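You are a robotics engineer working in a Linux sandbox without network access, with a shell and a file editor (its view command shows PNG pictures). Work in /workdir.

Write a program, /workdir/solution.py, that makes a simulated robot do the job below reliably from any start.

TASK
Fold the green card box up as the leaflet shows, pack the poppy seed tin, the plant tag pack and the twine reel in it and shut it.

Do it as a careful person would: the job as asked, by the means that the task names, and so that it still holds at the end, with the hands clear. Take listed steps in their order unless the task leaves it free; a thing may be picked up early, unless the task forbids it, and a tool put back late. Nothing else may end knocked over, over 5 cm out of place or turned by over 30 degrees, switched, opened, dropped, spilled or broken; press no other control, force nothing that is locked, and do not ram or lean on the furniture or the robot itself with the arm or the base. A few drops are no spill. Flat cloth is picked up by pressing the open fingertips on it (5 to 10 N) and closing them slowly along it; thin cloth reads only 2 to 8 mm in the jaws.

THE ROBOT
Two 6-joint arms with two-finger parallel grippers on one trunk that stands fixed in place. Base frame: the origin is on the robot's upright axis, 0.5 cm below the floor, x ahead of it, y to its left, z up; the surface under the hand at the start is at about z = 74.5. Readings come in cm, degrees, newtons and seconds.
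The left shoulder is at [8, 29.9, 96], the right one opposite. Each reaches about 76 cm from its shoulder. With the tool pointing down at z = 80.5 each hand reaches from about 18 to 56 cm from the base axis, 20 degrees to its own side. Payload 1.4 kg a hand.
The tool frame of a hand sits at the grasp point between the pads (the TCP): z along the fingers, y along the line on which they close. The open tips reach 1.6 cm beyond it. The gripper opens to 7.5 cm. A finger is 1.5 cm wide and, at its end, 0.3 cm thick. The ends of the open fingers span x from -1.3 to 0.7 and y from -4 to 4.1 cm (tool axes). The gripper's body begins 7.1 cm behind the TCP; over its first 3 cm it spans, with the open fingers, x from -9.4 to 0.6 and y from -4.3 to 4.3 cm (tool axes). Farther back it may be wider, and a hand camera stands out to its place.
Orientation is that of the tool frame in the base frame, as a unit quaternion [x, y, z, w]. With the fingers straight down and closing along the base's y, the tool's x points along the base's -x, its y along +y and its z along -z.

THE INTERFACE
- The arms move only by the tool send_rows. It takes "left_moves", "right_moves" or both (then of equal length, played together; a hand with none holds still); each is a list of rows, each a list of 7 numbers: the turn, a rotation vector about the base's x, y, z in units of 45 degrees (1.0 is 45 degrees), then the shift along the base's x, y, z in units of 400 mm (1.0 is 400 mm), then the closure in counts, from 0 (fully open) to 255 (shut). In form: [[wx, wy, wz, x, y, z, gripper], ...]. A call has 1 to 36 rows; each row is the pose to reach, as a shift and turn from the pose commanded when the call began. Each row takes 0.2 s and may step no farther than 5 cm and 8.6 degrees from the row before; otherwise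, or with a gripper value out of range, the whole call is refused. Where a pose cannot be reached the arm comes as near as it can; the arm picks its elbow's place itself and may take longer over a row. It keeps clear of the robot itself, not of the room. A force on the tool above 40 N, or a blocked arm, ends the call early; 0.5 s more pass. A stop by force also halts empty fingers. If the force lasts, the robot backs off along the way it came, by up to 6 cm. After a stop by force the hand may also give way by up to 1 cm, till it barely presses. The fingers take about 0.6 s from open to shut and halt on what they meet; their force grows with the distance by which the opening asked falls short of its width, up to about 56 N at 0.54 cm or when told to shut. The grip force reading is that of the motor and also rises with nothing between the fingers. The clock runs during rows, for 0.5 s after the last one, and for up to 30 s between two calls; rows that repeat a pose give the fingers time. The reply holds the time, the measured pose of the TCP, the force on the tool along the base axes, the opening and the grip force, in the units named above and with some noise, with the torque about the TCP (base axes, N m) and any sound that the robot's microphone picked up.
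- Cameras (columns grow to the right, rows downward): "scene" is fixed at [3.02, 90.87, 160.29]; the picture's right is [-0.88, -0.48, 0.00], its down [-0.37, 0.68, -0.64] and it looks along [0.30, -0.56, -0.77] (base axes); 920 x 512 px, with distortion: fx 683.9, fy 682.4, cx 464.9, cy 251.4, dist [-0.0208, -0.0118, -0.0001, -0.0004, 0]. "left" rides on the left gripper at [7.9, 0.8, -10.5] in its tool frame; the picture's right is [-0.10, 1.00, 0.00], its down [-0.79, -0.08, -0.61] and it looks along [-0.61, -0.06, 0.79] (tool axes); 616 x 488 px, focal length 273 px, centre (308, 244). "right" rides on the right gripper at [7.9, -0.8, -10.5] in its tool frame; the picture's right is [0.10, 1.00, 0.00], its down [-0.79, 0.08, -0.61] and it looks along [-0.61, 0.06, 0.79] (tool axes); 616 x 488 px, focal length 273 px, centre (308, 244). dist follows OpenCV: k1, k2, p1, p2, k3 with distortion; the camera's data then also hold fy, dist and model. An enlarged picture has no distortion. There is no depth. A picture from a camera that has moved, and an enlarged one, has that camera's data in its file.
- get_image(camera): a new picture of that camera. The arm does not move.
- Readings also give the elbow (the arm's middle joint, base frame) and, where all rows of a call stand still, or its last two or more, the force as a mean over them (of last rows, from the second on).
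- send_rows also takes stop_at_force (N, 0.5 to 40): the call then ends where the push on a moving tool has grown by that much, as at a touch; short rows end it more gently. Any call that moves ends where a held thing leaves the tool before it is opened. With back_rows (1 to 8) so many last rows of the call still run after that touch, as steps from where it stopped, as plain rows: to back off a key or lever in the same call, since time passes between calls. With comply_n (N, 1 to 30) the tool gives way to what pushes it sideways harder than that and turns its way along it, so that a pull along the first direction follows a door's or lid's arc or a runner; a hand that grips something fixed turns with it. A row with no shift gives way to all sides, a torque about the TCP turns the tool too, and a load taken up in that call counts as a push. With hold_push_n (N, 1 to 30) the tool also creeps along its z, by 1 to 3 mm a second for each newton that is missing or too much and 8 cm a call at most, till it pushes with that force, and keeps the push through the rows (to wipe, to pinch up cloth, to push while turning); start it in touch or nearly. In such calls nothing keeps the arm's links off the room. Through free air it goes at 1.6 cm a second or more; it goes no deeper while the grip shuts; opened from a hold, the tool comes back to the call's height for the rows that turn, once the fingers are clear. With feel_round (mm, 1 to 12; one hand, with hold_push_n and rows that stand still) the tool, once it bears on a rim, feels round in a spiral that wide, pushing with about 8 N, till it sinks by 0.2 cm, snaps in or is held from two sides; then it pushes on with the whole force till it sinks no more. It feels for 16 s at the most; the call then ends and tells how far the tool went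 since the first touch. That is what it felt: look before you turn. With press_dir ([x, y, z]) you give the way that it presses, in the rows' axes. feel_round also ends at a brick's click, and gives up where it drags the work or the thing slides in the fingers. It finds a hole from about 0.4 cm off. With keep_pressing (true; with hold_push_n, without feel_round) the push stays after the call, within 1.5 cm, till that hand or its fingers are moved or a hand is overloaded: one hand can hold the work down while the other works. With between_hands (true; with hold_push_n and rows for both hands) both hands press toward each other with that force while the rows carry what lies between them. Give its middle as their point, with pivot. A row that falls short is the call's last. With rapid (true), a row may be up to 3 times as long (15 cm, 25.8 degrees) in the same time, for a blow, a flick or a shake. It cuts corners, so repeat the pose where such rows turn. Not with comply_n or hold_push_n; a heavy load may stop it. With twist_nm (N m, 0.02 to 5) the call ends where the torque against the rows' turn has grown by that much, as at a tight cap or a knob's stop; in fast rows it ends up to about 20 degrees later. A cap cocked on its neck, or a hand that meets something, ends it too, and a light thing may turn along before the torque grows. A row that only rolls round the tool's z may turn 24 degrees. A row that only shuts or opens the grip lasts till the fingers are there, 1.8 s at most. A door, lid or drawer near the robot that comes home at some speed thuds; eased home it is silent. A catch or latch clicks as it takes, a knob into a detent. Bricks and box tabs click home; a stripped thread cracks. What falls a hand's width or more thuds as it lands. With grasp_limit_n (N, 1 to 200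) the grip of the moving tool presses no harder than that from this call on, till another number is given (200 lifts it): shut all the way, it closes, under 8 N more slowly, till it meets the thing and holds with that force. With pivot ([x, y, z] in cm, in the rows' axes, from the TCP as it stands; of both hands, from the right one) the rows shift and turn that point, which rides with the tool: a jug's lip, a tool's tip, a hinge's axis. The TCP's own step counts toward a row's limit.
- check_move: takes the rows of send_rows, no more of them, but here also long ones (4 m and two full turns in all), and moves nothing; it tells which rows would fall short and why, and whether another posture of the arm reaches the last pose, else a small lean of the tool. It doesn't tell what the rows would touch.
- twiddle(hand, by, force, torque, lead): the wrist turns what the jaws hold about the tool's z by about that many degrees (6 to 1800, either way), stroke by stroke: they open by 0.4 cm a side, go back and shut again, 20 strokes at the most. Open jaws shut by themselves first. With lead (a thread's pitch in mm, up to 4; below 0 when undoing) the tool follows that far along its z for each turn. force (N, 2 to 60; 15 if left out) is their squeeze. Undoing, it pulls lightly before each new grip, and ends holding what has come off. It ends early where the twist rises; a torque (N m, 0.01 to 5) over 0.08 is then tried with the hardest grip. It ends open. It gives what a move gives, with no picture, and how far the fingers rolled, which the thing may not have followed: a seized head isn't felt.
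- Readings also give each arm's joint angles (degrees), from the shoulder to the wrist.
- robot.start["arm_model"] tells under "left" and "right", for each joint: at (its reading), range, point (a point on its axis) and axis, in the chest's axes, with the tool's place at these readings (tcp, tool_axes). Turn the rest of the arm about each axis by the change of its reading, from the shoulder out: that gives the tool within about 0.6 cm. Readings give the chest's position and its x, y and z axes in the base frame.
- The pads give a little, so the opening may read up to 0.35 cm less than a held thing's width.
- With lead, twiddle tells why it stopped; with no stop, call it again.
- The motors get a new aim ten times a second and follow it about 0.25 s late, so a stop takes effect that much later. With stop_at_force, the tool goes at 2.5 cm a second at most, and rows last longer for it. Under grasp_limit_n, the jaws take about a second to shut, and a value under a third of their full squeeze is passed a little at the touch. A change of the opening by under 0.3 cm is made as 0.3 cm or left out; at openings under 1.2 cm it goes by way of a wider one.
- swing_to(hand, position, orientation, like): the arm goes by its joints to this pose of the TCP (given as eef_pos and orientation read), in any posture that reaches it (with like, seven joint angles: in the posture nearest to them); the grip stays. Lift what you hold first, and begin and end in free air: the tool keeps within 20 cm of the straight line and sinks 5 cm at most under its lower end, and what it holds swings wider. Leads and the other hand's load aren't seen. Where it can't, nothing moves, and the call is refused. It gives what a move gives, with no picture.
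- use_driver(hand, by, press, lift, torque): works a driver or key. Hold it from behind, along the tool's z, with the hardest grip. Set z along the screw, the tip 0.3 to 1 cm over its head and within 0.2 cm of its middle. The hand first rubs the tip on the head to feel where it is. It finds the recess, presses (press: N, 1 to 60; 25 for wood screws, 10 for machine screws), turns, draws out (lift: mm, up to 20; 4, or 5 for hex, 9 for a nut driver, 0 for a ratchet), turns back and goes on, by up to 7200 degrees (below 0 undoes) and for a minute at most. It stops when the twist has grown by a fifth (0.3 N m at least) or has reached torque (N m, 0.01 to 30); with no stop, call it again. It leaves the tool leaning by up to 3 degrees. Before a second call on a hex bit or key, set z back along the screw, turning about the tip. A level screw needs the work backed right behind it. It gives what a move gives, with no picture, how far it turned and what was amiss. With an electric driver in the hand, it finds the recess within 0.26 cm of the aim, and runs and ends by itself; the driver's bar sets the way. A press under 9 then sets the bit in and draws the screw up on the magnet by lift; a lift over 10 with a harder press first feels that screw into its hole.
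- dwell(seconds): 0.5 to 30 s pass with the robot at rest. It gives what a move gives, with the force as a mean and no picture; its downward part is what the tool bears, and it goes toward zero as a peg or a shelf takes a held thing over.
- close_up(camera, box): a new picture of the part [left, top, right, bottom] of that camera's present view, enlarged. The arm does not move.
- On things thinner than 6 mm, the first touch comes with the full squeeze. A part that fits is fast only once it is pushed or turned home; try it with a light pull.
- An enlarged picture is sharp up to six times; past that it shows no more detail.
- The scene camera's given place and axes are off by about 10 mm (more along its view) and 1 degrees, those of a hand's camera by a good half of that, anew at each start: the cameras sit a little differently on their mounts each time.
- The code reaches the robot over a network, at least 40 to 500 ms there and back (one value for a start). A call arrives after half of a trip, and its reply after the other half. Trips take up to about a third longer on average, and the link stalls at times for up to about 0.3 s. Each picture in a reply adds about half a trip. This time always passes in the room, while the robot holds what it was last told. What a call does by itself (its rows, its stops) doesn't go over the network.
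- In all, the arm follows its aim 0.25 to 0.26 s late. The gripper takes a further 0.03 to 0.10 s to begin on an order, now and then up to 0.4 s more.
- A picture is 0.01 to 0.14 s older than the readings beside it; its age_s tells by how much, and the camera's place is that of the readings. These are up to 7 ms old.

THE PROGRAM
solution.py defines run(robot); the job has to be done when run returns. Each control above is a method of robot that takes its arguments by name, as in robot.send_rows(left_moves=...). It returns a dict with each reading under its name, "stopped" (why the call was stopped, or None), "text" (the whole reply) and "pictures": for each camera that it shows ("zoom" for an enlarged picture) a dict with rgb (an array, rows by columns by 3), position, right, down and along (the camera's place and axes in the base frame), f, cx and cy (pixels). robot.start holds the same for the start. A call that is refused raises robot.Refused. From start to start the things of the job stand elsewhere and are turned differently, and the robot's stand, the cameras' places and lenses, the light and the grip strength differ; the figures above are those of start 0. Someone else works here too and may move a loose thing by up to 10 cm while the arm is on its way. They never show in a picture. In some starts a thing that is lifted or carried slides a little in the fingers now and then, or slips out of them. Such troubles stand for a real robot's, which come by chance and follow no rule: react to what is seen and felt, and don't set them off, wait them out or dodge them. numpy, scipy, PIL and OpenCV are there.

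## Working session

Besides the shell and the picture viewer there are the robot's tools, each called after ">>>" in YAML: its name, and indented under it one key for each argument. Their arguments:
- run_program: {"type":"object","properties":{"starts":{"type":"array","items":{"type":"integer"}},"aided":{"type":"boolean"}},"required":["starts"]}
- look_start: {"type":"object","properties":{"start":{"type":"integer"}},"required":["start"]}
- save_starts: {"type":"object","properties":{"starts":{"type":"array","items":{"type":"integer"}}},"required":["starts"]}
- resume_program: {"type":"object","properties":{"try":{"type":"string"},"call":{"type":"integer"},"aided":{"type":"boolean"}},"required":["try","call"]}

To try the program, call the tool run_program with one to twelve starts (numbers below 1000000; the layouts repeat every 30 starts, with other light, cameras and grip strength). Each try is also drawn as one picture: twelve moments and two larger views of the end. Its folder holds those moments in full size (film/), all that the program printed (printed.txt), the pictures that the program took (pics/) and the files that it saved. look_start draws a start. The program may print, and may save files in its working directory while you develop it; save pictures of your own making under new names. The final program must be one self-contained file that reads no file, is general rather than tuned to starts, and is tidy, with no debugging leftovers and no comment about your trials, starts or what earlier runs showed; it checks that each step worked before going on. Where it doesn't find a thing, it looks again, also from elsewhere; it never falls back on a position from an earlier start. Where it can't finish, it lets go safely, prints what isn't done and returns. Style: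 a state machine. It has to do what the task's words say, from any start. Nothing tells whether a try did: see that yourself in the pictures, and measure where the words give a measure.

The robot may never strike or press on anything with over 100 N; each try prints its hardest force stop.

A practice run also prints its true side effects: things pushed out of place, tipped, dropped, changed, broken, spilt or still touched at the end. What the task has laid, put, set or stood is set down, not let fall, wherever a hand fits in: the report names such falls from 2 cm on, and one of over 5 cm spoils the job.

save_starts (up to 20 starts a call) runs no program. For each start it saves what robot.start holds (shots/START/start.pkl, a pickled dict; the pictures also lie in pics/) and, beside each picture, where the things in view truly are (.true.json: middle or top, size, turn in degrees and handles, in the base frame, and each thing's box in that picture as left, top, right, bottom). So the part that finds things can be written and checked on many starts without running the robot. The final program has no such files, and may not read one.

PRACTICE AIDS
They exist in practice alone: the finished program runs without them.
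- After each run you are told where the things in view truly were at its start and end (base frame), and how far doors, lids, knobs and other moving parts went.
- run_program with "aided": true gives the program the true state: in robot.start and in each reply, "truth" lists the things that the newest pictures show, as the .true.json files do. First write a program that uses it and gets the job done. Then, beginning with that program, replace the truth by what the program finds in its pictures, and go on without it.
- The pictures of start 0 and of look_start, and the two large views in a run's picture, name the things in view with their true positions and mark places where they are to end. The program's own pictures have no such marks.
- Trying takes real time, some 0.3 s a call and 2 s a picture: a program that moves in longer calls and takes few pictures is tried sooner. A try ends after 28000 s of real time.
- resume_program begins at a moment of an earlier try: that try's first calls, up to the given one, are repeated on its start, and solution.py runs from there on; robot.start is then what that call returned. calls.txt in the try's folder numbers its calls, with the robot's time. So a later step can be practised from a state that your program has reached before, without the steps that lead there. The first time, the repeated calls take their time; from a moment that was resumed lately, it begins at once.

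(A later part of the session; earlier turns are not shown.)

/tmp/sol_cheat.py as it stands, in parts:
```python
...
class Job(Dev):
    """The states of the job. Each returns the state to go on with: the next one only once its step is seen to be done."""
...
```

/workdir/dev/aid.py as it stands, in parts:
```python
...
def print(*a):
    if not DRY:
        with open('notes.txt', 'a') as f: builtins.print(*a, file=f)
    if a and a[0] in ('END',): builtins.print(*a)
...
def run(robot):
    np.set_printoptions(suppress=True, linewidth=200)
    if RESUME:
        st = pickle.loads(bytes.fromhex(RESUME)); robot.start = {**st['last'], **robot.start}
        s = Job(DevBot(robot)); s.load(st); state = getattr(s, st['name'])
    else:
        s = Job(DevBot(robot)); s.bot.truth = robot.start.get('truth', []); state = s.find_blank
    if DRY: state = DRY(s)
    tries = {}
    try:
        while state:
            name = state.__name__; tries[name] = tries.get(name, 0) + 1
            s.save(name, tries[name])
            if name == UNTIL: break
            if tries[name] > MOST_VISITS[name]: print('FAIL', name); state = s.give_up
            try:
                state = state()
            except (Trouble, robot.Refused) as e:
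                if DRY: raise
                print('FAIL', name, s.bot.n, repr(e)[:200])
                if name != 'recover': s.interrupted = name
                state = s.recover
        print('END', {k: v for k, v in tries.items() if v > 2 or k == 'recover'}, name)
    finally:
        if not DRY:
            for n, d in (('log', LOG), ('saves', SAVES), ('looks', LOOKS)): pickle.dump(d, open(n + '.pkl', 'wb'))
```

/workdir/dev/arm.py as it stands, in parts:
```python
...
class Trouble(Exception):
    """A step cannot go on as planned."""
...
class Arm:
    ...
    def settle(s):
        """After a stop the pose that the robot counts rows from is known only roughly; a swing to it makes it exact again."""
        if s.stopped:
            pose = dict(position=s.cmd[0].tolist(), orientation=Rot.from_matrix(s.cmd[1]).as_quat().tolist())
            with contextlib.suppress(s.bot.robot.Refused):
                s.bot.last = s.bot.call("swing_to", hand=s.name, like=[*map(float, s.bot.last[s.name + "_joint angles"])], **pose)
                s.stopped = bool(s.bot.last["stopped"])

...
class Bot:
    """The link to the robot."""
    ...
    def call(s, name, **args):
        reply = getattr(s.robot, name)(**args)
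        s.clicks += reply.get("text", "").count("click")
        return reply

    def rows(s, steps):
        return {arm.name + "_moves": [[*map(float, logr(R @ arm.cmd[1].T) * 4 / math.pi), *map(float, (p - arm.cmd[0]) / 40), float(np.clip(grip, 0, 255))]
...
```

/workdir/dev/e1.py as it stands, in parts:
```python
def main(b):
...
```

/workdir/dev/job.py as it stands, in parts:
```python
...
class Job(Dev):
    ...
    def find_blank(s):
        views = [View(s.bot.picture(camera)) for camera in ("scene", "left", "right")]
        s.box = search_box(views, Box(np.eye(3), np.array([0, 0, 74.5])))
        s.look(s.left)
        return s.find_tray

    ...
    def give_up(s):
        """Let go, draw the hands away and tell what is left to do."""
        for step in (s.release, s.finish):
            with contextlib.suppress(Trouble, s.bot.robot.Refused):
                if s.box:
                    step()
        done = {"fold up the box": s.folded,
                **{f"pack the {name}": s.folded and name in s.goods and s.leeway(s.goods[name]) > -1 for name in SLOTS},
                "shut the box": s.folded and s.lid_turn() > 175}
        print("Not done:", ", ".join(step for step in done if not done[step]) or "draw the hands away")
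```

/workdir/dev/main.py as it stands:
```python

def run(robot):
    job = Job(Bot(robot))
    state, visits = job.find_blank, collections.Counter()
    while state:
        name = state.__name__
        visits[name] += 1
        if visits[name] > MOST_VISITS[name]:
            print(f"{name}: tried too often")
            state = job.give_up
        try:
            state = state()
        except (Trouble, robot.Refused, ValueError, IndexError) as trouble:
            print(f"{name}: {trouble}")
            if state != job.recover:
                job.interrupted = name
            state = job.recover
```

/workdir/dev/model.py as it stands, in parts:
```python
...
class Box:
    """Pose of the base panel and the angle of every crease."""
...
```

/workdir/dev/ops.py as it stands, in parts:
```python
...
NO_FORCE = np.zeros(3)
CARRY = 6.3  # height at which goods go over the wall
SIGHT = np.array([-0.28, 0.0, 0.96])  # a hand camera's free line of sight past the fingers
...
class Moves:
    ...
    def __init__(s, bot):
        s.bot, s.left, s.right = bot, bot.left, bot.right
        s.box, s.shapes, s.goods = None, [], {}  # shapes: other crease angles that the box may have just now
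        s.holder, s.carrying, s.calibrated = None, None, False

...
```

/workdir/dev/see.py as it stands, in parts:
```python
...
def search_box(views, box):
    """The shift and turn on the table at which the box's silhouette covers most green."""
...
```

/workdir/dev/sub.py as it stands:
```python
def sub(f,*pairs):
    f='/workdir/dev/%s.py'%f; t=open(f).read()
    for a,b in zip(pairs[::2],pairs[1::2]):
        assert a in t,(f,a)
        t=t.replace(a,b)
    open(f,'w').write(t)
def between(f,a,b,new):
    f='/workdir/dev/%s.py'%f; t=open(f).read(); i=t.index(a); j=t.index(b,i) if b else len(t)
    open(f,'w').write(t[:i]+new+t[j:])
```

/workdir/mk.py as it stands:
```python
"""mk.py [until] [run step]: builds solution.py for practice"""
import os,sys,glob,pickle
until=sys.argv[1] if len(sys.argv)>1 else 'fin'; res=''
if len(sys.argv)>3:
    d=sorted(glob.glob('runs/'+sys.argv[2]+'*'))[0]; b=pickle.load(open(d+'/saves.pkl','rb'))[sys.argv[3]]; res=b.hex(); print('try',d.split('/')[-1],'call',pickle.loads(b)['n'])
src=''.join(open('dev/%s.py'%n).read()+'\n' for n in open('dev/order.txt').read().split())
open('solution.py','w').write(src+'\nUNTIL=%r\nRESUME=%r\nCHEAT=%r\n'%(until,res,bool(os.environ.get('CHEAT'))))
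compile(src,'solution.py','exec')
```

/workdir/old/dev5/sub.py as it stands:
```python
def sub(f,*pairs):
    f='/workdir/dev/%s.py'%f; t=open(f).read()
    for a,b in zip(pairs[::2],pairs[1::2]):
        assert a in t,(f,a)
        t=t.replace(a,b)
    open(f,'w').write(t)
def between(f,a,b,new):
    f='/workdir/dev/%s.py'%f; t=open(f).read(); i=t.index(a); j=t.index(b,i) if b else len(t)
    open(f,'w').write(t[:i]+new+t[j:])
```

```bash
cd /workdir; cat > /tmp/e.py <<'E'
from sub import *
sub('arm','''        reply = getattr(s.robot, name)(**args)
''','''        try:
            reply = getattr(s.robot, name)(**args)
        except s.robot.Refused as refusal:
            raise Trouble(f"{name} was refused: {refusal}") from refusal
''','contextlib.suppress(s.bot.robot.Refused)','contextlib.suppress(Trouble)')
sub('job','''            with contextlib.suppress(Trouble, s.bot.robot.Refused):
                if s.box:
                    step()
''','''            with contextlib.suppress(Trouble):
                step()
''','''        for step in (s.release, s.finish):''','''        for step in (s.release, s.finish):''')
sub('ops','''        s.box, s.shapes, s.goods = None, [], {}  # shapes: other crease angles that the box may have just now
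''','''        s.box, s.goods = Box(np.eye(3), TABLE_HEIGHT * Z), {}
        s.shapes = []  # other crease angles that the box may have just now
''','''CARRY = 6.3''','''TABLE_HEIGHT = 74.5  # roughly; the cameras measure it
CARRY = 6.3''')
sub('job','''search_box(views, Box(np.eye(3), np.array([0, 0, 74.5])))''','''search_box(views, Box(np.eye(3), TABLE_HEIGHT * Z))''')
sub('aid','''            if tries[name] > MOST_VISITS[name]: print('FAIL', name); state = s.give_up
''','''            if tries[name] > MOST_VISITS[name]: print('FAIL', name); s.give_up(); break
''','(Trouble, robot.Refused)','(Trouble, ValueError, IndexError)')
open('/workdir/dev/main.py','w').write('''
def run(robot):
    job = Job(Bot(robot))
    state, visits = job.find_blank, collections.Counter()
    while state and visits[state] < MOST_VISITS[state.__name__]:
        visits[state] += 1
        try:
            state = state()
        except (Trouble, ValueError, IndexError) as trouble:
            print(f"{state.__name__}: {trouble}")
            if state != job.recover:
                job.interrupted = state.__name__
            state = job.recover
    if state:
        job.give_up()
''')
E
cd dev; PYTHONPATH=. python3 /tmp/e.py; cd ..; CHEAT=1 python3 mk.py fin; OMP_NUM_THREADS=1 python3 dev/dryall.py 0 5 2>&1 | cut -c1-200 | tail -12; python3 mk.py fin; python3 -c "import black" ; python3 -c "import yapf"; python3 -c "import autopep8"; python3 --version
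```

```text
place_blank r/tray 0:1.4 | r/plate 5:0.5
left_front_ear box/tray 5:0.5
right_front_ear box/tray 5:0.5
front_crease box/tray 5:0.5
front_wall box/tray 5:0.5
left_back_ear box/tray 5:0.5
right_wing l/plate 5:1.3,0:1.4
pack_tin l/tray 0:-1.1,5:-1.0
pack_tags l/tray 0:-1.0 | r/tray 5:-0.9
pack_reel l/tray 0:-0.9 | r/tray 5:-1.5
shut_lid l/ik 0:0.9
Python 3.13.15Traceback (most recent call last):
  File "<string>", line 1, in <module>
    import black
ModuleNotFoundError: No module named 'black'
Traceback (most recent call last):
  File "<string>", line 1, in <module>
    import yapf
ModuleNotFoundError: No module named 'yapf'
Traceback (most recent call last):
  File "<string>", line 1, in <module>
    import autopep8
ModuleNotFoundError: No module named 'autopep8'
```

>>> run_program:
  starts: [32,34,44,45,46,47,49,50,51,52,53,54]
  aided: true

```text
start 32: the program ran to its end; ended at 1007 s after 752 calls; force stops 0; side effects: none; picture: runs/097_start32/film.png
truly, at the start (base frame, cm): green card box middle [40.4, 12.1, 75.1], turned -95.0 degrees; poppy seed tin middle [23.1, -12.8, 76.2], turned -96.0 degrees; green card box inside top [40.6, 12.1, 75.2], turned -95.0 degrees; plant tag pack middle [31.8, -13.7, 76.3], turned -92.0 degrees; twine reel middle [40.4, -14.6, 76.3], turned -96.0 degrees; green card box front wall middle [31.4, 12.9, 75.1], turned to -0.0 degrees (shut 90.0, open 0.0); green card box wall top middle [28.7, 13.2, 75.1], turned to -0.0 degrees (shut 90.0, open 0.0); goods tray middle [31.8, -13.7, 75.5], turned -96.0 degrees; green card box inner wall middle [26.1, 13.4, 75.1], turned to 0.0 degrees (shut 90.0, open 0.0); green card box left front ear middle [32.3, 24.9, 75.1], turned to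 -0.0 degrees (shut 90.0, open 0.0); green card box right front ear middle [30.1, 1.0, 75.1], turned to -0.0 degrees (shut 90.0, open 0.0); green card box left side middle [41.5, 24.1, 75.1], turned to 0.0 degrees (shut 90.0, open 0.0); green card box right side middle [39.3, 0.1, 75.1], turned to 0.0 degrees (shut 90.0, open 0.0); green card box back wall middle [49.4, 11.3, 75.1], turned to -0.0 degrees (shut 90.0, open 0.0); green card box left back ear middle [50.4, 23.2, 75.1], turned to 0.0 degrees (shut 90.0, open 0.0); green card box right back ear middle [48.2, -0.6, 75.1], turned to 0.0 degrees (shut 90.0, open 0.0)
truly, at the end (base frame, cm): green card box left side middle [38.3, 20.8, 77.5], turned to 91.5 degrees (shut 90.0, open 0.0); green card box left lid wing middle [38.8, 20.3, 77.7], turned to 92.5 degrees (shut 90.0, open 0.0); green card box wall top middle [32.1, 11.1, 79.8], turned to 89.3 degrees (shut 90.0, open 0.0); green card box lid middle [39.1, 11.2, 79.5], turned to 95.5 degrees (shut 90.0, open 0.0); green card box front wall middle [31.8, 11.1, 77.5], turned to 89.4 degrees (shut 90.0, open 0.0); green card box lid flap middle [32.9, 11.1, 77.2], turned to 84.1 degrees (shut 90.0, open 0.0); goods tray middle [31.8, -13.2, 75.5], turned -97.0 degrees; green card box back wall middle [45.2, 11.3, 77.5], turned to 87.5 degrees (shut 90.0, open 0.0); moisture meter middle [8.3, -64.3, 92.0], turned 84.0 degrees; seed box leaflet middle [57.9, 46.4, 88.2], turned -98.0 degrees; green card box right side middle [38.5, 1.6, 77.5], turned to 89.8 degrees (shut 90.0, open 0.0)
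truly, parts that move: green card box front wall turns from 90 (shut) to 0 (open) degrees: -0 at the start, -0 to 90.7 on the way, 89.4 at the end; green card box wall top turns from 90 (shut) to 0 (open) degrees: -0 at the start, -0 to 98.4 on the way, 89.3 at the end; green card box inner wall turns from 90 (shut) to 0 (open) degrees: 0 at the start, 0 to 109.7 on the way, 89.8 at the end; green card box left front ear turns from 90 (shut) to 0 (open) degrees: -0 at the start, -15.6 to 127.7 on the way, 89.6 at the end; green card box right front ear turns from 90 (shut) to 0 (open) degrees: -0 at the start, -9.7 to 114.8 on the way, 89.6 at the end; green card box left side turns from 90 (shut) to 0 (open) degrees: 0 at the start, 0 to 141.8 on the way, 91.5 at the end; green card box right side turns from 90 (shut) to 0 (open) degrees: 0 at the start, 0 to 139.1 on the way, 89.8 at the end; green card box back wall turns from 90 (shut) to 0 (open) degrees: -0 at the start, -0.7 to 90.6 on the way, 87.5 at the end
END {'place_blank': 4} finish

start 34: the program ran to its end; ended at 1034 s after 795 calls; force stops 0; side effects: none; picture: runs/097_start34/film.png
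truly, at the start (base frame, cm): green card box middle [45.6, 27.3, 73.5], turned -94.0 degrees; poppy seed tin middle [33.5, -1.8, 74.6], turned -86.0 degrees; green card box inside top [45.8, 27.3, 73.6], turned -94.0 degrees; plant tag pack middle [41.8, -1.1, 74.6], turned -82.0 degrees; twine reel middle [50.1, -0.5, 74.7], turned -86.0 degrees; moisture meter middle [28.0, -55.1, 90.3], turned 94.0 degrees; green card box inner wall middle [31.3, 28.3, 73.5], turned to 0.0 degrees (shut 90.0, open 0.0); green card box wall top middle [33.9, 28.1, 73.5], turned to -0.0 degrees (shut 90.0, open 0.0); green card box front wall middle [36.6, 27.9, 73.5], turned to -0.0 degrees (shut 90.0, open 0.0); green card box right front ear middle [35.6, 16.0, 73.5], turned to -0.0 degrees (shut 90.0, open 0.0); green card box right side middle [44.8, 15.3, 73.5], turned to 0.0 degrees (shut 90.0, open 0.0); green card box left front ear middle [37.2, 39.9, 73.5], turned to -0.0 degrees (shut 90.0, open 0.0); green card box left side middle [46.4, 39.3, 73.5], turned to 0.0 degrees (shut 90.0, open 0.0); green card box back wall middle [54.6, 26.7, 73.5], turned to -0.0 degrees (shut 90.0, open 0.0); green card box right back ear middle [53.7, 14.7, 73.5], turned to 0.0 degrees (shut 90.0, open 0.0); seedling tray middle [55.2, -57.3, 92.5], turned 94.0 degrees
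truly, at the end (base frame, cm): green card box inside top [37.2, 19.1, 73.6], turned -89.0 degrees; moisture meter middle [28.0, -55.1, 90.3], turned 94.0 degrees; green card box left side middle [36.8, 28.7, 75.8], turned to 90.1 degrees (shut 90.0, open 0.0); green card box left lid wing middle [37.4, 28.2, 76.1], turned to 93.0 degrees (shut 90.0, open 0.0); green card box wall top middle [30.7, 18.9, 78.2], turned to 89.1 degrees (shut 90.0, open 0.0); green card box lid middle [37.7, 19.1, 77.8], turned to 95.5 degrees (shut 90.0, open 0.0); green card box front wall middle [30.3, 18.9, 75.8], turned to 89.4 degrees (shut 90.0, open 0.0); green card box lid flap middle [31.5, 19.0, 75.6], turned to 84.1 degrees (shut 90.0, open 0.0); green card box back wall middle [43.8, 19.2, 75.8], turned to 87.5 degrees (shut 90.0, open 0.0); green card box right side middle [37.2, 9.4, 75.8], turned to 89.8 degrees (shut 90.0, open 0.0); seedling tray middle [55.2, -57.3, 92.5], turned 94.0 degrees; copper watering jug middle [7.3, -63.1, 95.6], turned -66.0 degrees; goods tray middle [42.8, -0.9, 73.9], turned -86.0 degrees
truly, parts that move: green card box inner wall turns from 90 (shut) to 0 (open) degrees: 0 at the start, 0 to 109.3 on the way, 90 at the end; green card box wall top turns from 90 (shut) to 0 (open) degrees: -0 at the start, -0 to 98.2 on the way, 89.1 at the end; green card box front wall turns from 90 (shut) to 0 (open) degrees: -0 at the start, -0 to 90.6 on the way, 89.4 at the end; green card box right front ear turns from 90 (shut) to 0 (open) degrees: -0 at the start, -7.1 to 111.1 on the way, 89.6 at the end; green card box right side turns from 90 (shut) to 0 (open) degrees: 0 at the start, 0 to 137.9 on the way, 89.8 at the end; green card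 box left front ear turns from 90 (shut) to 0 (open) degrees: -0 at the start, -24 to 127.1 on the way, 89.6 at the end; green card box left side turns from 90 (shut) to 0 (open) degrees: 0 at the start, 0 to 144.8 on the way, 90.1 at the end; green card box back wall turns from 90 (shut) to 0 (open) degrees: -0 at the start, -0.8 to 90.6 on the way, 87.5 at the end
END {'place_blank': 4, 'pack_tags': 3, 'recover': 1} finish

start 44: the program ran to its end; ended at 1115 s after 739 calls; force stops 0; side effects: none; picture: runs/097_start44/film.png
truly, at the start (base frame, cm): green card box middle [44.4, 12.4, 73.2], turned -91.0 degrees; poppy seed tin middle [33.7, -16.6, 74.4], turned -86.0 degrees; green card box inside top [44.5, 12.4, 73.4], turned -91.0 degrees; plant tag pack middle [42.7, -16.0, 74.4], turned -82.0 degrees; twine reel middle [51.8, -15.3, 74.6], turned -86.0 degrees; green card box front wall middle [35.3, 12.5, 73.2], turned to -0.0 degrees (shut 90.0, open 0.0); green card box wall top middle [32.7, 12.6, 73.2], turned to -0.0 degrees (shut 90.0, open 0.0); green card box inner wall middle [30.0, 12.6, 73.2], turned to 0.0 degrees (shut 90.0, open 0.0); green card box left front ear middle [35.3, 24.5, 73.2], turned to -0.0 degrees (shut 90.0, open 0.0); green card box left side middle [44.5, 24.4, 73.2], turned to 0.0 degrees (shut 90.0, open 0.0); green card box right front ear middle [35.0, 0.5, 73.2], turned to -0.0 degrees (shut 90.0, open 0.0); green card box right side middle [44.2, 0.4, 73.2], turned to 0.0 degrees (shut 90.0, open 0.0); green card box back wall middle [53.4, 12.3, 73.2], turned to -0.0 degrees (shut 90.0, open 0.0); green card box left back ear middle [53.5, 24.3, 73.2], turned to 0.0 degrees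 (shut 90.0, open 0.0); goods tray middle [42.7, -16.0, 73.7], turned -86.0 degrees; green card box right back ear middle [53.2, 0.3, 73.2], turned to 0.0 degrees (shut 90.0, open 0.0)
truly, at the end (base frame, cm): green card box inside top [38.9, 12.1, 73.4], turned -88.0 degrees; green card box left side middle [38.4, 21.7, 75.6], turned to 91.2 degrees (shut 90.0, open 0.0); green card box left lid wing middle [38.9, 21.2, 75.9], turned to 93.3 degrees (shut 90.0, open 0.0); green card box wall top middle [32.4, 11.9, 77.9], turned to 92.8 degrees (shut 90.0, open 0.0); green card box lid middle [39.4, 12.1, 77.6], turned to 95.3 degrees (shut 90.0, open 0.0); green card box front wall middle [32.0, 11.9, 75.6], turned to 89.4 degrees (shut 90.0, open 0.0); green card box inner wall middle [32.7, 11.9, 75.6], turned to 86.3 degrees (shut 90.0, open 0.0); green card box lid flap middle [33.2, 11.9, 75.4], turned to 84.4 degrees (shut 90.0, open 0.0); goods tray middle [42.7, -16.0, 73.7], turned -86.0 degrees; green card box back wall middle [45.5, 12.3, 75.6], turned to 87.5 degrees (shut 90.0, open 0.0); green card box right lid wing middle [39.5, 3.0, 75.9], turned to 91.7 degrees (shut 90.0, open 0.0); green card box right side middle [39.0, 2.5, 75.6], turned to 89.7 degrees (shut 90.0, open 0.0); seed box leaflet middle [68.3, 45.8, 86.3], turned -67.0 degrees
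truly, parts that move: green card box front wall turns from 90 (shut) to 0 (open) degrees: -0 at the start, -0 to 90.6 on the way, 89.4 at the end; green card box wall top turns from 90 (shut) to 0 (open) degrees: -0 at the start, -0 to 98.2 on the way, 92.8 at the end; green card box inner wall turns from 90 (shut) to 0 (open) degrees: 0 at the start, 0 to 109.6 on the way, 86.3 at the end; green card box left front ear turns from 90 (shut) to 0 (open) degrees: -0 at the start, -14.6 to 121.3 on the way, 89.6 at the end; green card box left side turns from 90 (shut) to 0 (open) degrees: 0 at the start, 0 to 141.5 on the way, 91.2 at the end; green card box right front ear turns from 90 (shut) to 0 (open) degrees: -0 at the start, -14.3 to 117.2 on the way, 89.6 at the end; green card box right side turns from 90 (shut) to 0 (open) degrees: 0 at the start, 0 to 141.3 on the way, 89.7 at the end; green card box back wall turns from 90 (shut) to 0 (open) degrees: -0 at the start, -0.8 to 90.6 on the way, 87.5 at the end
END {'place_blank': 4} finish

start 45: the program ran to its end; ended at 970 s after 739 calls; force stops 0; side effects: none; picture: runs/097_start45/film.png
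truly, at the start (base frame, cm): green card box middle [44.6, 17.6, 73.7], turned -99.0 degrees; poppy seed tin middle [28.9, -8.6, 74.9], turned -93.0 degrees; green card box inside top [44.7, 17.6, 73.9], turned -99.0 degrees; plant tag pack middle [37.8, -9.0, 74.8], turned -89.0 degrees; twine reel middle [46.6, -9.4, 74.9], turned -93.0 degrees; green card box wall top middle [33.0, 19.4, 73.7], turned to -0.0 degrees (shut 90.0, open 0.0); green card box inner wall middle [30.4, 19.8, 73.7], turned to 0.0 degrees (shut 90.0, open 0.0); green card box front wall middle [35.6, 19.0, 73.7], turned to -0.0 degrees (shut 90.0, open 0.0); goods tray middle [37.8, -9.0, 74.2], turned -93.0 degrees; green card box left front ear middle [37.2, 30.9, 73.7], turned to -0.0 degrees (shut 90.0, open 0.0); green card box right front ear middle [33.6, 7.1, 73.7], turned to -0.0 degrees (shut 90.0, open 0.0); green card box left side middle [46.4, 29.5, 73.7], turned to 0.0 degrees (shut 90.0, open 0.0); green card box right side middle [42.8, 5.7, 73.7], turned to 0.0 degrees (shut 90.0, open 0.0); green card box back wall middle [53.5, 16.3, 73.7], turned to -0.0 degrees (shut 90.0, open 0.0); green card box left back ear middle [55.2, 28.1, 73.7], turned to 0.0 degrees (shut 90.0, open 0.0); green card box right back ear middle [51.6, 4.4, 73.7], turned to 0.0 degrees (shut 90.0, open 0.0)
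truly, at the end (base frame, cm): green card box inside top [38.9, 10.9, 73.9], turned -92.0 degrees; moisture meter middle [17.4, -60.9, 90.5], turned 87.0 degrees; green card box left side middle [39.0, 20.5, 76.1], turned to 91.0 degrees (shut 90.0, open 0.0); green card box left lid wing middle [39.5, 20.0, 76.3], turned to 92.9 degrees (shut 90.0, open 0.0); green card box wall top middle [32.4, 11.1, 78.4], turned to 92.2 degrees (shut 90.0, open 0.0); green card box front wall middle [32.1, 11.1, 76.1], turned to 89.4 degrees (shut 90.0, open 0.0); green card box lid middle [39.4, 10.9, 78.1], turned to 95.5 degrees (shut 90.0, open 0.0); green card box inner wall middle [32.8, 11.1, 76.1], turned to 86.9 degrees (shut 90.0, open 0.0); green card box lid flap middle [33.2, 11.0, 75.9], turned to 84.1 degrees (shut 90.0, open 0.0); green card box back wall middle [45.5, 10.7, 76.1], turned to 87.5 degrees (shut 90.0, open 0.0); goods tray middle [37.8, -9.0, 74.2], turned -93.0 degrees; green card box right side middle [38.5, 1.2, 76.1], turned to 89.8 degrees (shut 90.0, open 0.0)
truly, parts that move: green card box wall top turns from 90 (shut) to 0 (open) degrees: -0 at the start, -0 to 98.4 on the way, 92.2 at the end; green card box inner wall turns from 90 (shut) to 0 (open) degrees: 0 at the start, 0 to 110.2 on the way, 86.9 at the end; green card box front wall turns from 90 (shut) to 0 (open) degrees: -0 at the start, -0 to 90.7 on the way, 89.4 at the end; green card box left front ear turns from 90 (shut) to 0 (open) degrees: -0 at the start, -18.2 to 131.6 on the way, 89.6 at the end; green card box right front ear turns from 90 (shut) to 0 (open) degrees: -0 at the start, -9.8 to 114.5 on the way, 89.6 at the end; green card box left side turns from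 90 (shut) to 0 (open) degrees: 0 at the start, 0 to 142.7 on the way, 91 at the end; green card box right side turns from 90 (shut) to 0 (open) degrees: 0 at the start, 0 to 139.2 on the way, 89.8 at the end; green card box back wall turns from 90 (shut) to 0 (open) degrees: -0 at the start, -0.8 to 90.6 on the way, 87.5 at the end
END {'place_blank': 3} finish

start 46: the program ran to its end; ended at 996 s after 770 calls; force stops 0; side effects: none; picture: runs/097_start46/film.png
truly, at the start (base frame, cm): green card box middle [44.9, 21.7, 73.7], turned -96.0 degrees; poppy seed tin middle [33.1, -6.0, 74.9], turned -92.0 degrees; green card box inside top [45.1, 21.6, 73.8], turned -96.0 degrees; plant tag pack middle [41.6, -6.2, 74.8], turned -88.0 degrees; twine reel middle [50.2, -6.5, 74.9], turned -92.0 degrees; green card box inner wall middle [30.6, 23.1, 73.7], turned to 0.0 degrees (shut 90.0, open 0.0); green card box wall top middle [33.2, 22.8, 73.7], turned to -0.0 degrees (shut 90.0, open 0.0); green card box front wall middle [35.9, 22.6, 73.7], turned to -0.0 degrees (shut 90.0, open 0.0); green card box left front ear middle [36.9, 34.5, 73.7], turned to -0.0 degrees (shut 90.0, open 0.0); green card box right front ear middle [34.5, 10.6, 73.7], turned to -0.0 degrees (shut 90.0, open 0.0); goods tray middle [41.6, -6.2, 74.1], turned -92.0 degrees; green card box left side middle [46.1, 33.6, 73.7], turned to 0.0 degrees (shut 90.0, open 0.0); green card box right side middle [43.7, 9.7, 73.7], turned to 0.0 degrees (shut 90.0, open 0.0); green card box back wall middle [53.9, 20.8, 73.7], turned to -0.0 degrees (shut 90.0, open 0.0); green card box left back ear middle [55.0, 32.7, 73.7], turned to 0.0 degrees (shut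 90.0, open 0.0); green card box right back ear middle [52.6, 8.8, 73.7], turned to 0.0 degrees (shut 90.0, open 0.0)
truly, at the end (base frame, cm): moisture meter middle [22.1, -58.4, 90.5], turned 88.0 degrees; green card box left side middle [38.5, 23.3, 76.0], turned to 89.8 degrees (shut 90.0, open 0.0); green card box left lid wing middle [39.0, 22.7, 76.3], turned to 93.0 degrees (shut 90.0, open 0.0); green card box wall top middle [32.2, 13.6, 78.4], turned to 90.6 degrees (shut 90.0, open 0.0); green card box lid middle [39.2, 13.6, 78.0], turned to 95.5 degrees (shut 90.0, open 0.0); green card box front wall middle [31.8, 13.6, 76.0], turned to 89.4 degrees (shut 90.0, open 0.0); green card box lid flap middle [33.0, 13.6, 75.8], turned to 84.1 degrees (shut 90.0, open 0.0); green card box back wall middle [45.3, 13.6, 76.0], turned to 87.5 degrees (shut 90.0, open 0.0); green card box right side middle [38.6, 4.0, 76.0], turned to 89.8 degrees (shut 90.0, open 0.0); goods tray middle [42.1, -6.1, 74.1], turned -92.0 degrees; seedling tray middle [48.9, -63.4, 92.8], turned 88.0 degrees; copper watering jug middle [0.7, -64.1, 95.8], turned -72.0 degrees
truly, parts that move: green card box inner wall turns from 90 (shut) to 0 (open) degrees: 0 at the start, 0 to 108.6 on the way, 88.6 at the end; green card box wall top turns from 90 (shut) to 0 (open) degrees: -0 at the start, -0 to 98.3 on the way, 90.6 at the end; green card box front wall turns from 90 (shut) to 0 (open) degrees: -0 at the start, -0 to 90.6 on the way, 89.4 at the end; green card box left front ear turns from 90 (shut) to 0 (open) degrees: -0 at the start, -15.8 to 132.4 on the way, 89.6 at the end; green card box right front ear turns from 90 (shut) to 0 (open) degrees: -0 at the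 start, -9 to 113 on the way, 89.6 at the end; green card box left side turns from 90 (shut) to 0 (open) degrees: 0 at the start, 0 to 141.8 on the way, 89.8 at the end; green card box right side turns from 90 (shut) to 0 (open) degrees: 0 at the start, 0 to 138.8 on the way, 89.8 at the end; green card box back wall turns from 90 (shut) to 0 (open) degrees: -0 at the start, -0.7 to 90.6 on the way, 87.5 at the end
END {'place_blank': 3} finish

start 47: the program ran to its end; ended at 1322 s after 1030 calls; force stops 0; side effects: none; picture: runs/097_start47/film.png
truly, at the start (base frame, cm): green card box middle [41.9, 22.7, 74.2], turned -90.0 degrees; poppy seed tin middle [33.4, -6.0, 75.4], turned -84.0 degrees; green card box inside top [42.1, 22.8, 74.3], turned -90.0 degrees; plant tag pack middle [41.6, -5.2, 75.3], turned -80.0 degrees; twine reel middle [49.8, -4.4, 75.5], turned -84.0 degrees; goods tray middle [41.6, -5.2, 74.6], turned -84.0 degrees; green card box front wall middle [32.9, 22.7, 74.2], turned to -0.0 degrees (shut 90.0, open 0.0); green card box wall top middle [30.2, 22.7, 74.2], turned to -0.0 degrees (shut 90.0, open 0.0); green card box inner wall middle [27.5, 22.7, 74.2], turned to 0.0 degrees (shut 90.0, open 0.0); green card box right front ear middle [32.7, 10.7, 74.2], turned to -0.0 degrees (shut 90.0, open 0.0); green card box left front ear middle [32.6, 34.7, 74.2], turned to -0.0 degrees (shut 90.0, open 0.0); green card box right side middle [42.0, 10.7, 74.2], turned to 0.0 degrees (shut 90.0, open 0.0); green card box left side middle [41.8, 34.8, 74.2], turned to 0.0 degrees (shut 90.0, open 0.0); green card box back wall middle [50.9, 22.8, 74.2], turned to -0.0 degrees (shut 90.0, open 0.0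); green card box right back ear middle [50.9, 10.8, 74.2], turned to 0.0 degrees (shut 90.0, open 0.0); green card box left back ear middle [50.8, 34.8, 74.2], turned to 0.0 degrees (shut 90.0, open 0.0)
truly, at the end (base frame, cm): green card box middle [38.4, 16.3, 74.2], turned -90.0 degrees; poppy seed tin middle [41.5, 22.2, 75.3], turned -2.0 degrees; green card box inside top [38.6, 16.3, 74.3], turned -90.0 degrees; plant tag pack middle [37.6, 17.2, 75.2], turned -89.0 degrees; twine reel middle [41.8, 12.8, 75.4], turned -151.0 degrees; moisture meter middle [28.9, -59.5, 91.0], turned 96.0 degrees; green card box left side middle [38.4, 26.0, 76.5], turned to 90.5 degrees (shut 90.0, open 0.0); green card box wall top middle [32.1, 16.3, 78.9], turned to 93.0 degrees (shut 90.0, open 0.0); green card box left lid wing middle [49.9, 25.5, 82.7], turned to 93.1 degrees (shut 90.0, open 0.0); green card box front wall middle [31.7, 16.3, 76.5], turned to 89.4 degrees (shut 90.0, open 0.0); green card box inner wall middle [32.5, 16.3, 76.5], turned to 86.2 degrees (shut 90.0, open 0.0); green card box left back ear middle [44.8, 23.4, 76.5], turned to 87.6 degrees (shut 90.0, open 0.0); green card box lid flap middle [52.0, 16.4, 88.6], turned to 78.7 degrees (shut 90.0, open 0.0); green card box lid middle [51.5, 16.4, 81.8], turned to 46.8 degrees (shut 90.0, open 0.0); green card box back wall middle [47.3, 16.4, 75.1], turned to 23.2 degrees (shut 90.0, open 0.0); green card box right side middle [38.5, 6.7, 76.5], turned to 89.5 degrees (shut 90.0, open 0.0)
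truly, parts that move: green card box front wall turns from 90 (shut) to 0 (open) degrees: -0 at the start, -0 to 90.6 on the way, 89.4 at the end; green card box wall top turns from 90 (shut) to 0 (open) degrees: -0 at the start, -0 to 98.3 on the way, 93 at the end; green card box inner wall turns from 90 (shut) to 0 (open) degrees: 0 at the start, 0 to 109.3 on the way, 86.2 at the end; green card box right front ear turns from 90 (shut) to 0 (open) degrees: -0 at the start, -11.3 to 109.6 on the way, 89.6 at the end; green card box left front ear turns from 90 (shut) to 0 (open) degrees: -0 at the start, -18.3 to 132.3 on the way, 89.6 at the end; green card box right side turns from 90 (shut) to 0 (open) degrees: 0 at the start, 0 to 139.9 on the way, 89.5 at the end; green card box left side turns from 90 (shut) to 0 (open) degrees: 0 at the start, 0 to 142.7 on the way, 90.5 at the end; green card box back wall turns from 90 (shut) to 0 (open) degrees: -0 at the start, -0.7 to 90.6 on the way, 23.2 at the end
END {'place_blank': 3, 'shut_lid': 8, 'recover': 7} shut_lid

start 49: the program ran to its end; ended at 1225 s after 803 calls; force stops 0; side effects: none; picture: runs/097_start49/film.png
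truly, at the start (base frame, cm): green card box middle [34.8, 25.5, 74.8], turned -97.0 degrees; poppy seed tin middle [22.7, -3.3, 76.0], turned -85.0 degrees; green card box inside top [35.0, 25.5, 74.9], turned -97.0 degrees; plant tag pack middle [31.1, -2.5, 75.9], turned -81.0 degrees; twine reel middle [39.6, -1.8, 76.0], turned -85.0 degrees; green card box front wall middle [25.9, 26.6, 74.8], turned to -0.0 degrees (shut 90.0, open 0.0); goods tray middle [31.1, -2.5, 75.2], turned -85.0 degrees; green card box wall top middle [23.2, 26.9, 74.8], turned to -0.0 degrees (shut 90.0, open 0.0); green card box inner wall middle [20.6, 27.2, 74.8], turned to 0.0 degrees (shut 90.0, open 0.0); green card box left front ear middle [27.1, 38.5, 74.8], turned to -0.0 degrees (shut 90.0, open 0.0); green card box left side middle [36.3, 37.5, 74.8], turned to 0.0 degrees (shut 90.0, open 0.0); green card box right front ear middle [24.2, 14.7, 74.8], turned to -0.0 degrees (shut 90.0, open 0.0); green card box right side middle [33.4, 13.6, 74.8], turned to 0.0 degrees (shut 90.0, open 0.0); green card box back wall middle [43.8, 24.5, 74.8], turned to -0.0 degrees (shut 90.0, open 0.0); green card box left back ear middle [45.2, 36.4, 74.8], turned to 0.0 degrees (shut 90.0, open 0.0); green card box right back ear middle [42.3, 12.6, 74.8], turned to 0.0 degrees (shut 90.0, open 0.0)
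truly, at the end (base frame, cm): moisture meter middle [20.1, -56.2, 91.7], turned 95.0 degrees; green card box left side middle [38.1, 27.9, 77.1], turned to 89.8 degrees (shut 90.0, open 0.0); green card box left lid wing middle [38.6, 27.4, 77.4], turned to 92.7 degrees (shut 90.0, open 0.0); green card box wall top middle [31.8, 18.2, 79.5], turned to 90.3 degrees (shut 90.0, open 0.0); green card box lid middle [38.9, 18.3, 79.1], turned to 95.5 degrees (shut 90.0, open 0.0); green card box front wall middle [31.5, 18.2, 77.1], turned to 89.4 degrees (shut 90.0, open 0.0); green card box lid flap middle [32.7, 18.2, 76.9], turned to 84.1 degrees (shut 90.0, open 0.0); green card box back wall middle [45.0, 18.3, 77.1], turned to 87.5 degrees (shut 90.0, open 0.0); seedling tray middle [47.4, -58.2, 94.3], turned 95.0 degrees; green card box right side middle [38.3, 8.6, 77.1], turned to 89.8 degrees (shut 90.0, open 0.0); goods tray middle [32.6, -2.2, 75.2], turned -85.0 degrees; seed box leaflet middle [57.5, 63.8, 87.9], turned -93.0 degrees; copper watering jug middle [-0.5, -64.4, 96.9], turned -65.0 degrees
truly, parts that move: green card box front wall turns from 90 (shut) to 0 (open) degrees: -0 at the start, -0 to 90.6 on the way, 89.4 at the end; green card box wall top turns from 90 (shut) to 0 (open) degrees: -0 at the start, -0 to 98.2 on the way, 90.3 at the end; green card box inner wall turns from 90 (shut) to 0 (open) degrees: 0 at the start, 0 to 110.3 on the way, 88.9 at the end; green card box left front ear turns from 90 (shut) to 0 (open) degrees: -0 at the start, -17 to 128.2 on the way, 89.6 at the end; green card box left side turns from 90 (shut) to 0 (open) degrees: 0 at the start, 0 to 142.1 on the way, 89.8 at the end; green card box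 right front ear turns from 90 (shut) to 0 (open) degrees: -0 at the start, -10.7 to 129.3 on the way, 89.6 at the end; green card box right side turns from 90 (shut) to 0 (open) degrees: 0 at the start, 0 to 139.6 on the way, 89.8 at the end; green card box back wall turns from 90 (shut) to 0 (open) degrees: -0 at the start, -0.8 to 90.6 on the way, 87.5 at the end
END {'place_blank': 3, 'right_front_ear': 3, 'right_back_ear': 3} finish

start 50: the program ran to its end; ended at 924 s after 734 calls; force stops 0; side effects: none; picture: runs/097_start50/film.png
truly, at the start (base frame, cm): green card box middle [42.8, 18.7, 73.5], turned -98.0 degrees; poppy seed tin middle [27.1, -8.0, 74.7], turned -91.0 degrees; green card box inside top [43.0, 18.6, 73.7], turned -98.0 degrees; plant tag pack middle [35.6, -8.2, 74.6], turned -87.0 degrees; twine reel middle [44.1, -8.4, 74.8], turned -91.0 degrees; green card box wall top middle [31.2, 20.3, 73.5], turned to -0.0 degrees (shut 90.0, open 0.0); green card box inner wall middle [28.6, 20.6, 73.5], turned to 0.0 degrees (shut 90.0, open 0.0); green card box front wall middle [33.9, 19.9, 73.5], turned to -0.0 degrees (shut 90.0, open 0.0); goods tray middle [35.6, -8.2, 74.0], turned -91.0 degrees; green card box right front ear middle [32.0, 8.0, 73.5], turned to -0.0 degrees (shut 90.0, open 0.0); green card box right side middle [41.2, 6.8, 73.5], turned to 0.0 degrees (shut 90.0, open 0.0); green card box left front ear middle [35.3, 31.8, 73.5], turned to -0.0 degrees (shut 90.0, open 0.0); green card box left side middle [44.4, 30.6, 73.5], turned to 0.0 degrees (shut 90.0, open 0.0); green card box back wall middle [51.7, 17.4, 73.5], turned to -0.0 degrees (shut 90.0, open 0.0); green card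 box right back ear middle [50.1, 5.5, 73.5], turned to 0.0 degrees (shut 90.0, open 0.0); green card box left back ear middle [53.3, 29.3, 73.5], turned to 0.0 degrees (shut 90.0, open 0.0)
truly, at the end (base frame, cm): green card box left side middle [39.5, 21.3, 75.9], turned to 90.9 degrees (shut 90.0, open 0.0); green card box left lid wing middle [40.0, 20.8, 76.1], turned to 92.7 degrees (shut 90.0, open 0.0); moisture meter middle [16.3, -60.5, 90.4], turned 89.0 degrees; green card box wall top middle [33.0, 11.8, 78.2], turned to 94.5 degrees (shut 90.0, open 0.0); green card box front wall middle [32.6, 11.8, 75.9], turned to 89.4 degrees (shut 90.0, open 0.0); green card box lid middle [40.0, 11.7, 77.9], turned to 95.5 degrees (shut 90.0, open 0.0); green card box inner wall middle [33.4, 11.8, 75.8], turned to 84.6 degrees (shut 90.0, open 0.0); green card box lid flap middle [33.8, 11.8, 75.6], turned to 84.1 degrees (shut 90.0, open 0.0); green card box back wall middle [46.1, 11.6, 75.9], turned to 87.5 degrees (shut 90.0, open 0.0); goods tray middle [35.6, -8.2, 74.0], turned -91.0 degrees; seed box leaflet middle [56.3, 53.6, 86.6], turned -98.0 degrees; green card box right side middle [39.2, 2.0, 75.9], turned to 89.8 degrees (shut 90.0, open 0.0)
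truly, parts that move: green card box wall top turns from 90 (shut) to 0 (open) degrees: -0 at the start, -0 to 98.2 on the way, 94.5 at the end; green card box inner wall turns from 90 (shut) to 0 (open) degrees: 0 at the start, 0 to 109.7 on the way, 84.6 at the end; green card box front wall turns from 90 (shut) to 0 (open) degrees: -0 at the start, -0 to 90.6 on the way, 89.4 at the end; green card box right front ear turns from 90 (shut) to 0 (open) degrees: -0 at the start, -10 to 114.9 on the way, 89.6 at the end; green card box right side turns from 90 (shut) to 0 (open) degrees: 0 at the start, 0 to 139.3 on the way, 89.8 at the end; green card box left front ear turns from 90 (shut) to 0 (open) degrees: -0 at the start, -16.3 to 134.5 on the way, 89.6 at the end; green card box left side turns from 90 (shut) to 0 (open) degrees: 0 at the start, 0 to 141.9 on the way, 90.9 at the end; green card box back wall turns from 90 (shut) to 0 (open) degrees: -0 at the start, -0.7 to 90.6 on the way, 87.5 at the end
END {'place_blank': 3} finish

start 51: the program ran to its end; ended at 298 s after 274 calls; force stops 0; side effects: none; picture: runs/097_start51/film.png
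truly, at the start (base frame, cm): green card box middle [43.7, 16.5, 74.0], turned -91.0 degrees; poppy seed tin middle [30.1, -10.3, 75.3], turned -90.0 degrees; green card box inside top [43.9, 16.5, 74.2], turned -91.0 degrees; plant tag pack middle [38.7, -10.3, 75.1], turned -86.0 degrees; twine reel middle [47.2, -10.3, 75.2], turned -90.0 degrees; goods tray middle [38.7, -10.3, 74.4], turned -90.0 degrees; green card box inner wall middle [29.4, 16.7, 74.0], turned to 0.0 degrees (shut 90.0, open 0.0); green card box wall top middle [32.0, 16.7, 74.0], turned to -0.0 degrees (shut 90.0, open 0.0); green card box front wall middle [34.7, 16.7, 74.0], turned to -0.0 degrees (shut 90.0, open 0.0); green card box right front ear middle [34.3, 4.7, 74.0], turned to -0.0 degrees (shut 90.0, open 0.0); green card box left front ear middle [34.7, 28.7, 74.0], turned to -0.0 degrees (shut 90.0, open 0.0); green card box right side middle [43.6, 4.5, 74.0], turned to 0.0 degrees (shut 90.0, open 0.0); green card box left side middle [43.9, 28.5, 74.0], turned to 0.0 degrees (shut 90.0, open 0.0); green card box right back ear middle [52.6, 4.4, 74.0], turned to 0.0 degrees (shut 90.0, open 0.0); green card box back wall middle [52.8, 16.4, 74.0], turned to -0.0 degrees (shut 90.0, open 0.0); green card box left back ear middle [52.9, 28.4, 74.0], turned to 0.0 degrees (shut 90.0, open 0.0)
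truly, at the end (base frame, cm): green card box middle [43.7, 16.5, 74.0], turned -91.0 degrees; poppy seed tin middle [30.1, -10.3, 75.3], turned -90.0 degrees; green card box inside top [43.9, 16.5, 74.2], turned -91.0 degrees; plant tag pack middle [38.7, -10.3, 75.1], turned -86.0 degrees; twine reel middle [47.2, -10.3, 75.2], turned -90.0 degrees; green card box left front ear middle [34.7, 28.7, 74.0], turned to -0.0 degrees (shut 90.0, open 0.0); moisture meter middle [20.8, -63.1, 90.9], turned 90.0 degrees; green card box left side middle [43.9, 28.5, 74.0], turned to 0.0 degrees (shut 90.0, open 0.0); green card box inner wall middle [29.4, 16.7, 74.0], turned to 0.0 degrees (shut 90.0, open 0.0); green card box wall top middle [32.0, 16.7, 74.0], turned to -0.0 degrees (shut 90.0, open 0.0); green card box front wall middle [34.7, 16.7, 74.0], turned to -0.0 degrees (shut 90.0, open 0.0); goods tray middle [38.7, -10.3, 74.4], turned -90.0 degrees; green card box left back ear middle [52.9, 28.4, 74.0], turned to 0.0 degrees (shut 90.0, open 0.0); green card box back wall middle [52.8, 16.4, 74.0], turned to -0.0 degrees (shut 90.0, open 0.0); green card box right front ear middle [34.3, 4.7, 74.0], turned to -0.0 degrees (shut 90.0, open 0.0); green card box right side middle [43.6, 4.5, 74.0], turned to 0.0 degrees (shut 90.0, open 0.0)
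truly, parts that move: green card box inner wall turns from 90 (shut) to 0 (open) degrees: 0 at the start, 0 to 0 on the way, 0 at the end; green card box wall top turns from 90 (shut) to 0 (open) degrees: -0 at the start, -0 to -0 on the way, -0 at the end; green card box front wall turns from 90 (shut) to 0 (open) degrees: -0 at the start, -0 to -0 on the way, -0 at the end; green card box right front ear turns from 90 (shut) to 0 (open) degrees: -0 at the start, -0 to -0 on the way, -0 at the end; green card box left front ear turns from 90 (shut) to 0 (open) degrees: -0 at the start, -0 to -0 on the way, -0 at the end; green card box right side turns from 90 (shut) to 0 (open) degrees: 0 at the start, 0 to 0 on the way, 0 at the end; green card box left side turns from 90 (shut) to 0 (open) degrees: 0 at the start, 0 to 0 on the way, 0 at the end; green card box right back ear turns from 90 (shut) to 0 (open) degrees: 0 at the start, 0 to 0 on the way, 0 at the end
END {'find_tray': 8, 'recover': 7} find_tray

start 52: the program ran to its end; ended at 1206 s after 1024 calls; force stops 0; side effects: none; picture: runs/097_start52/film.png
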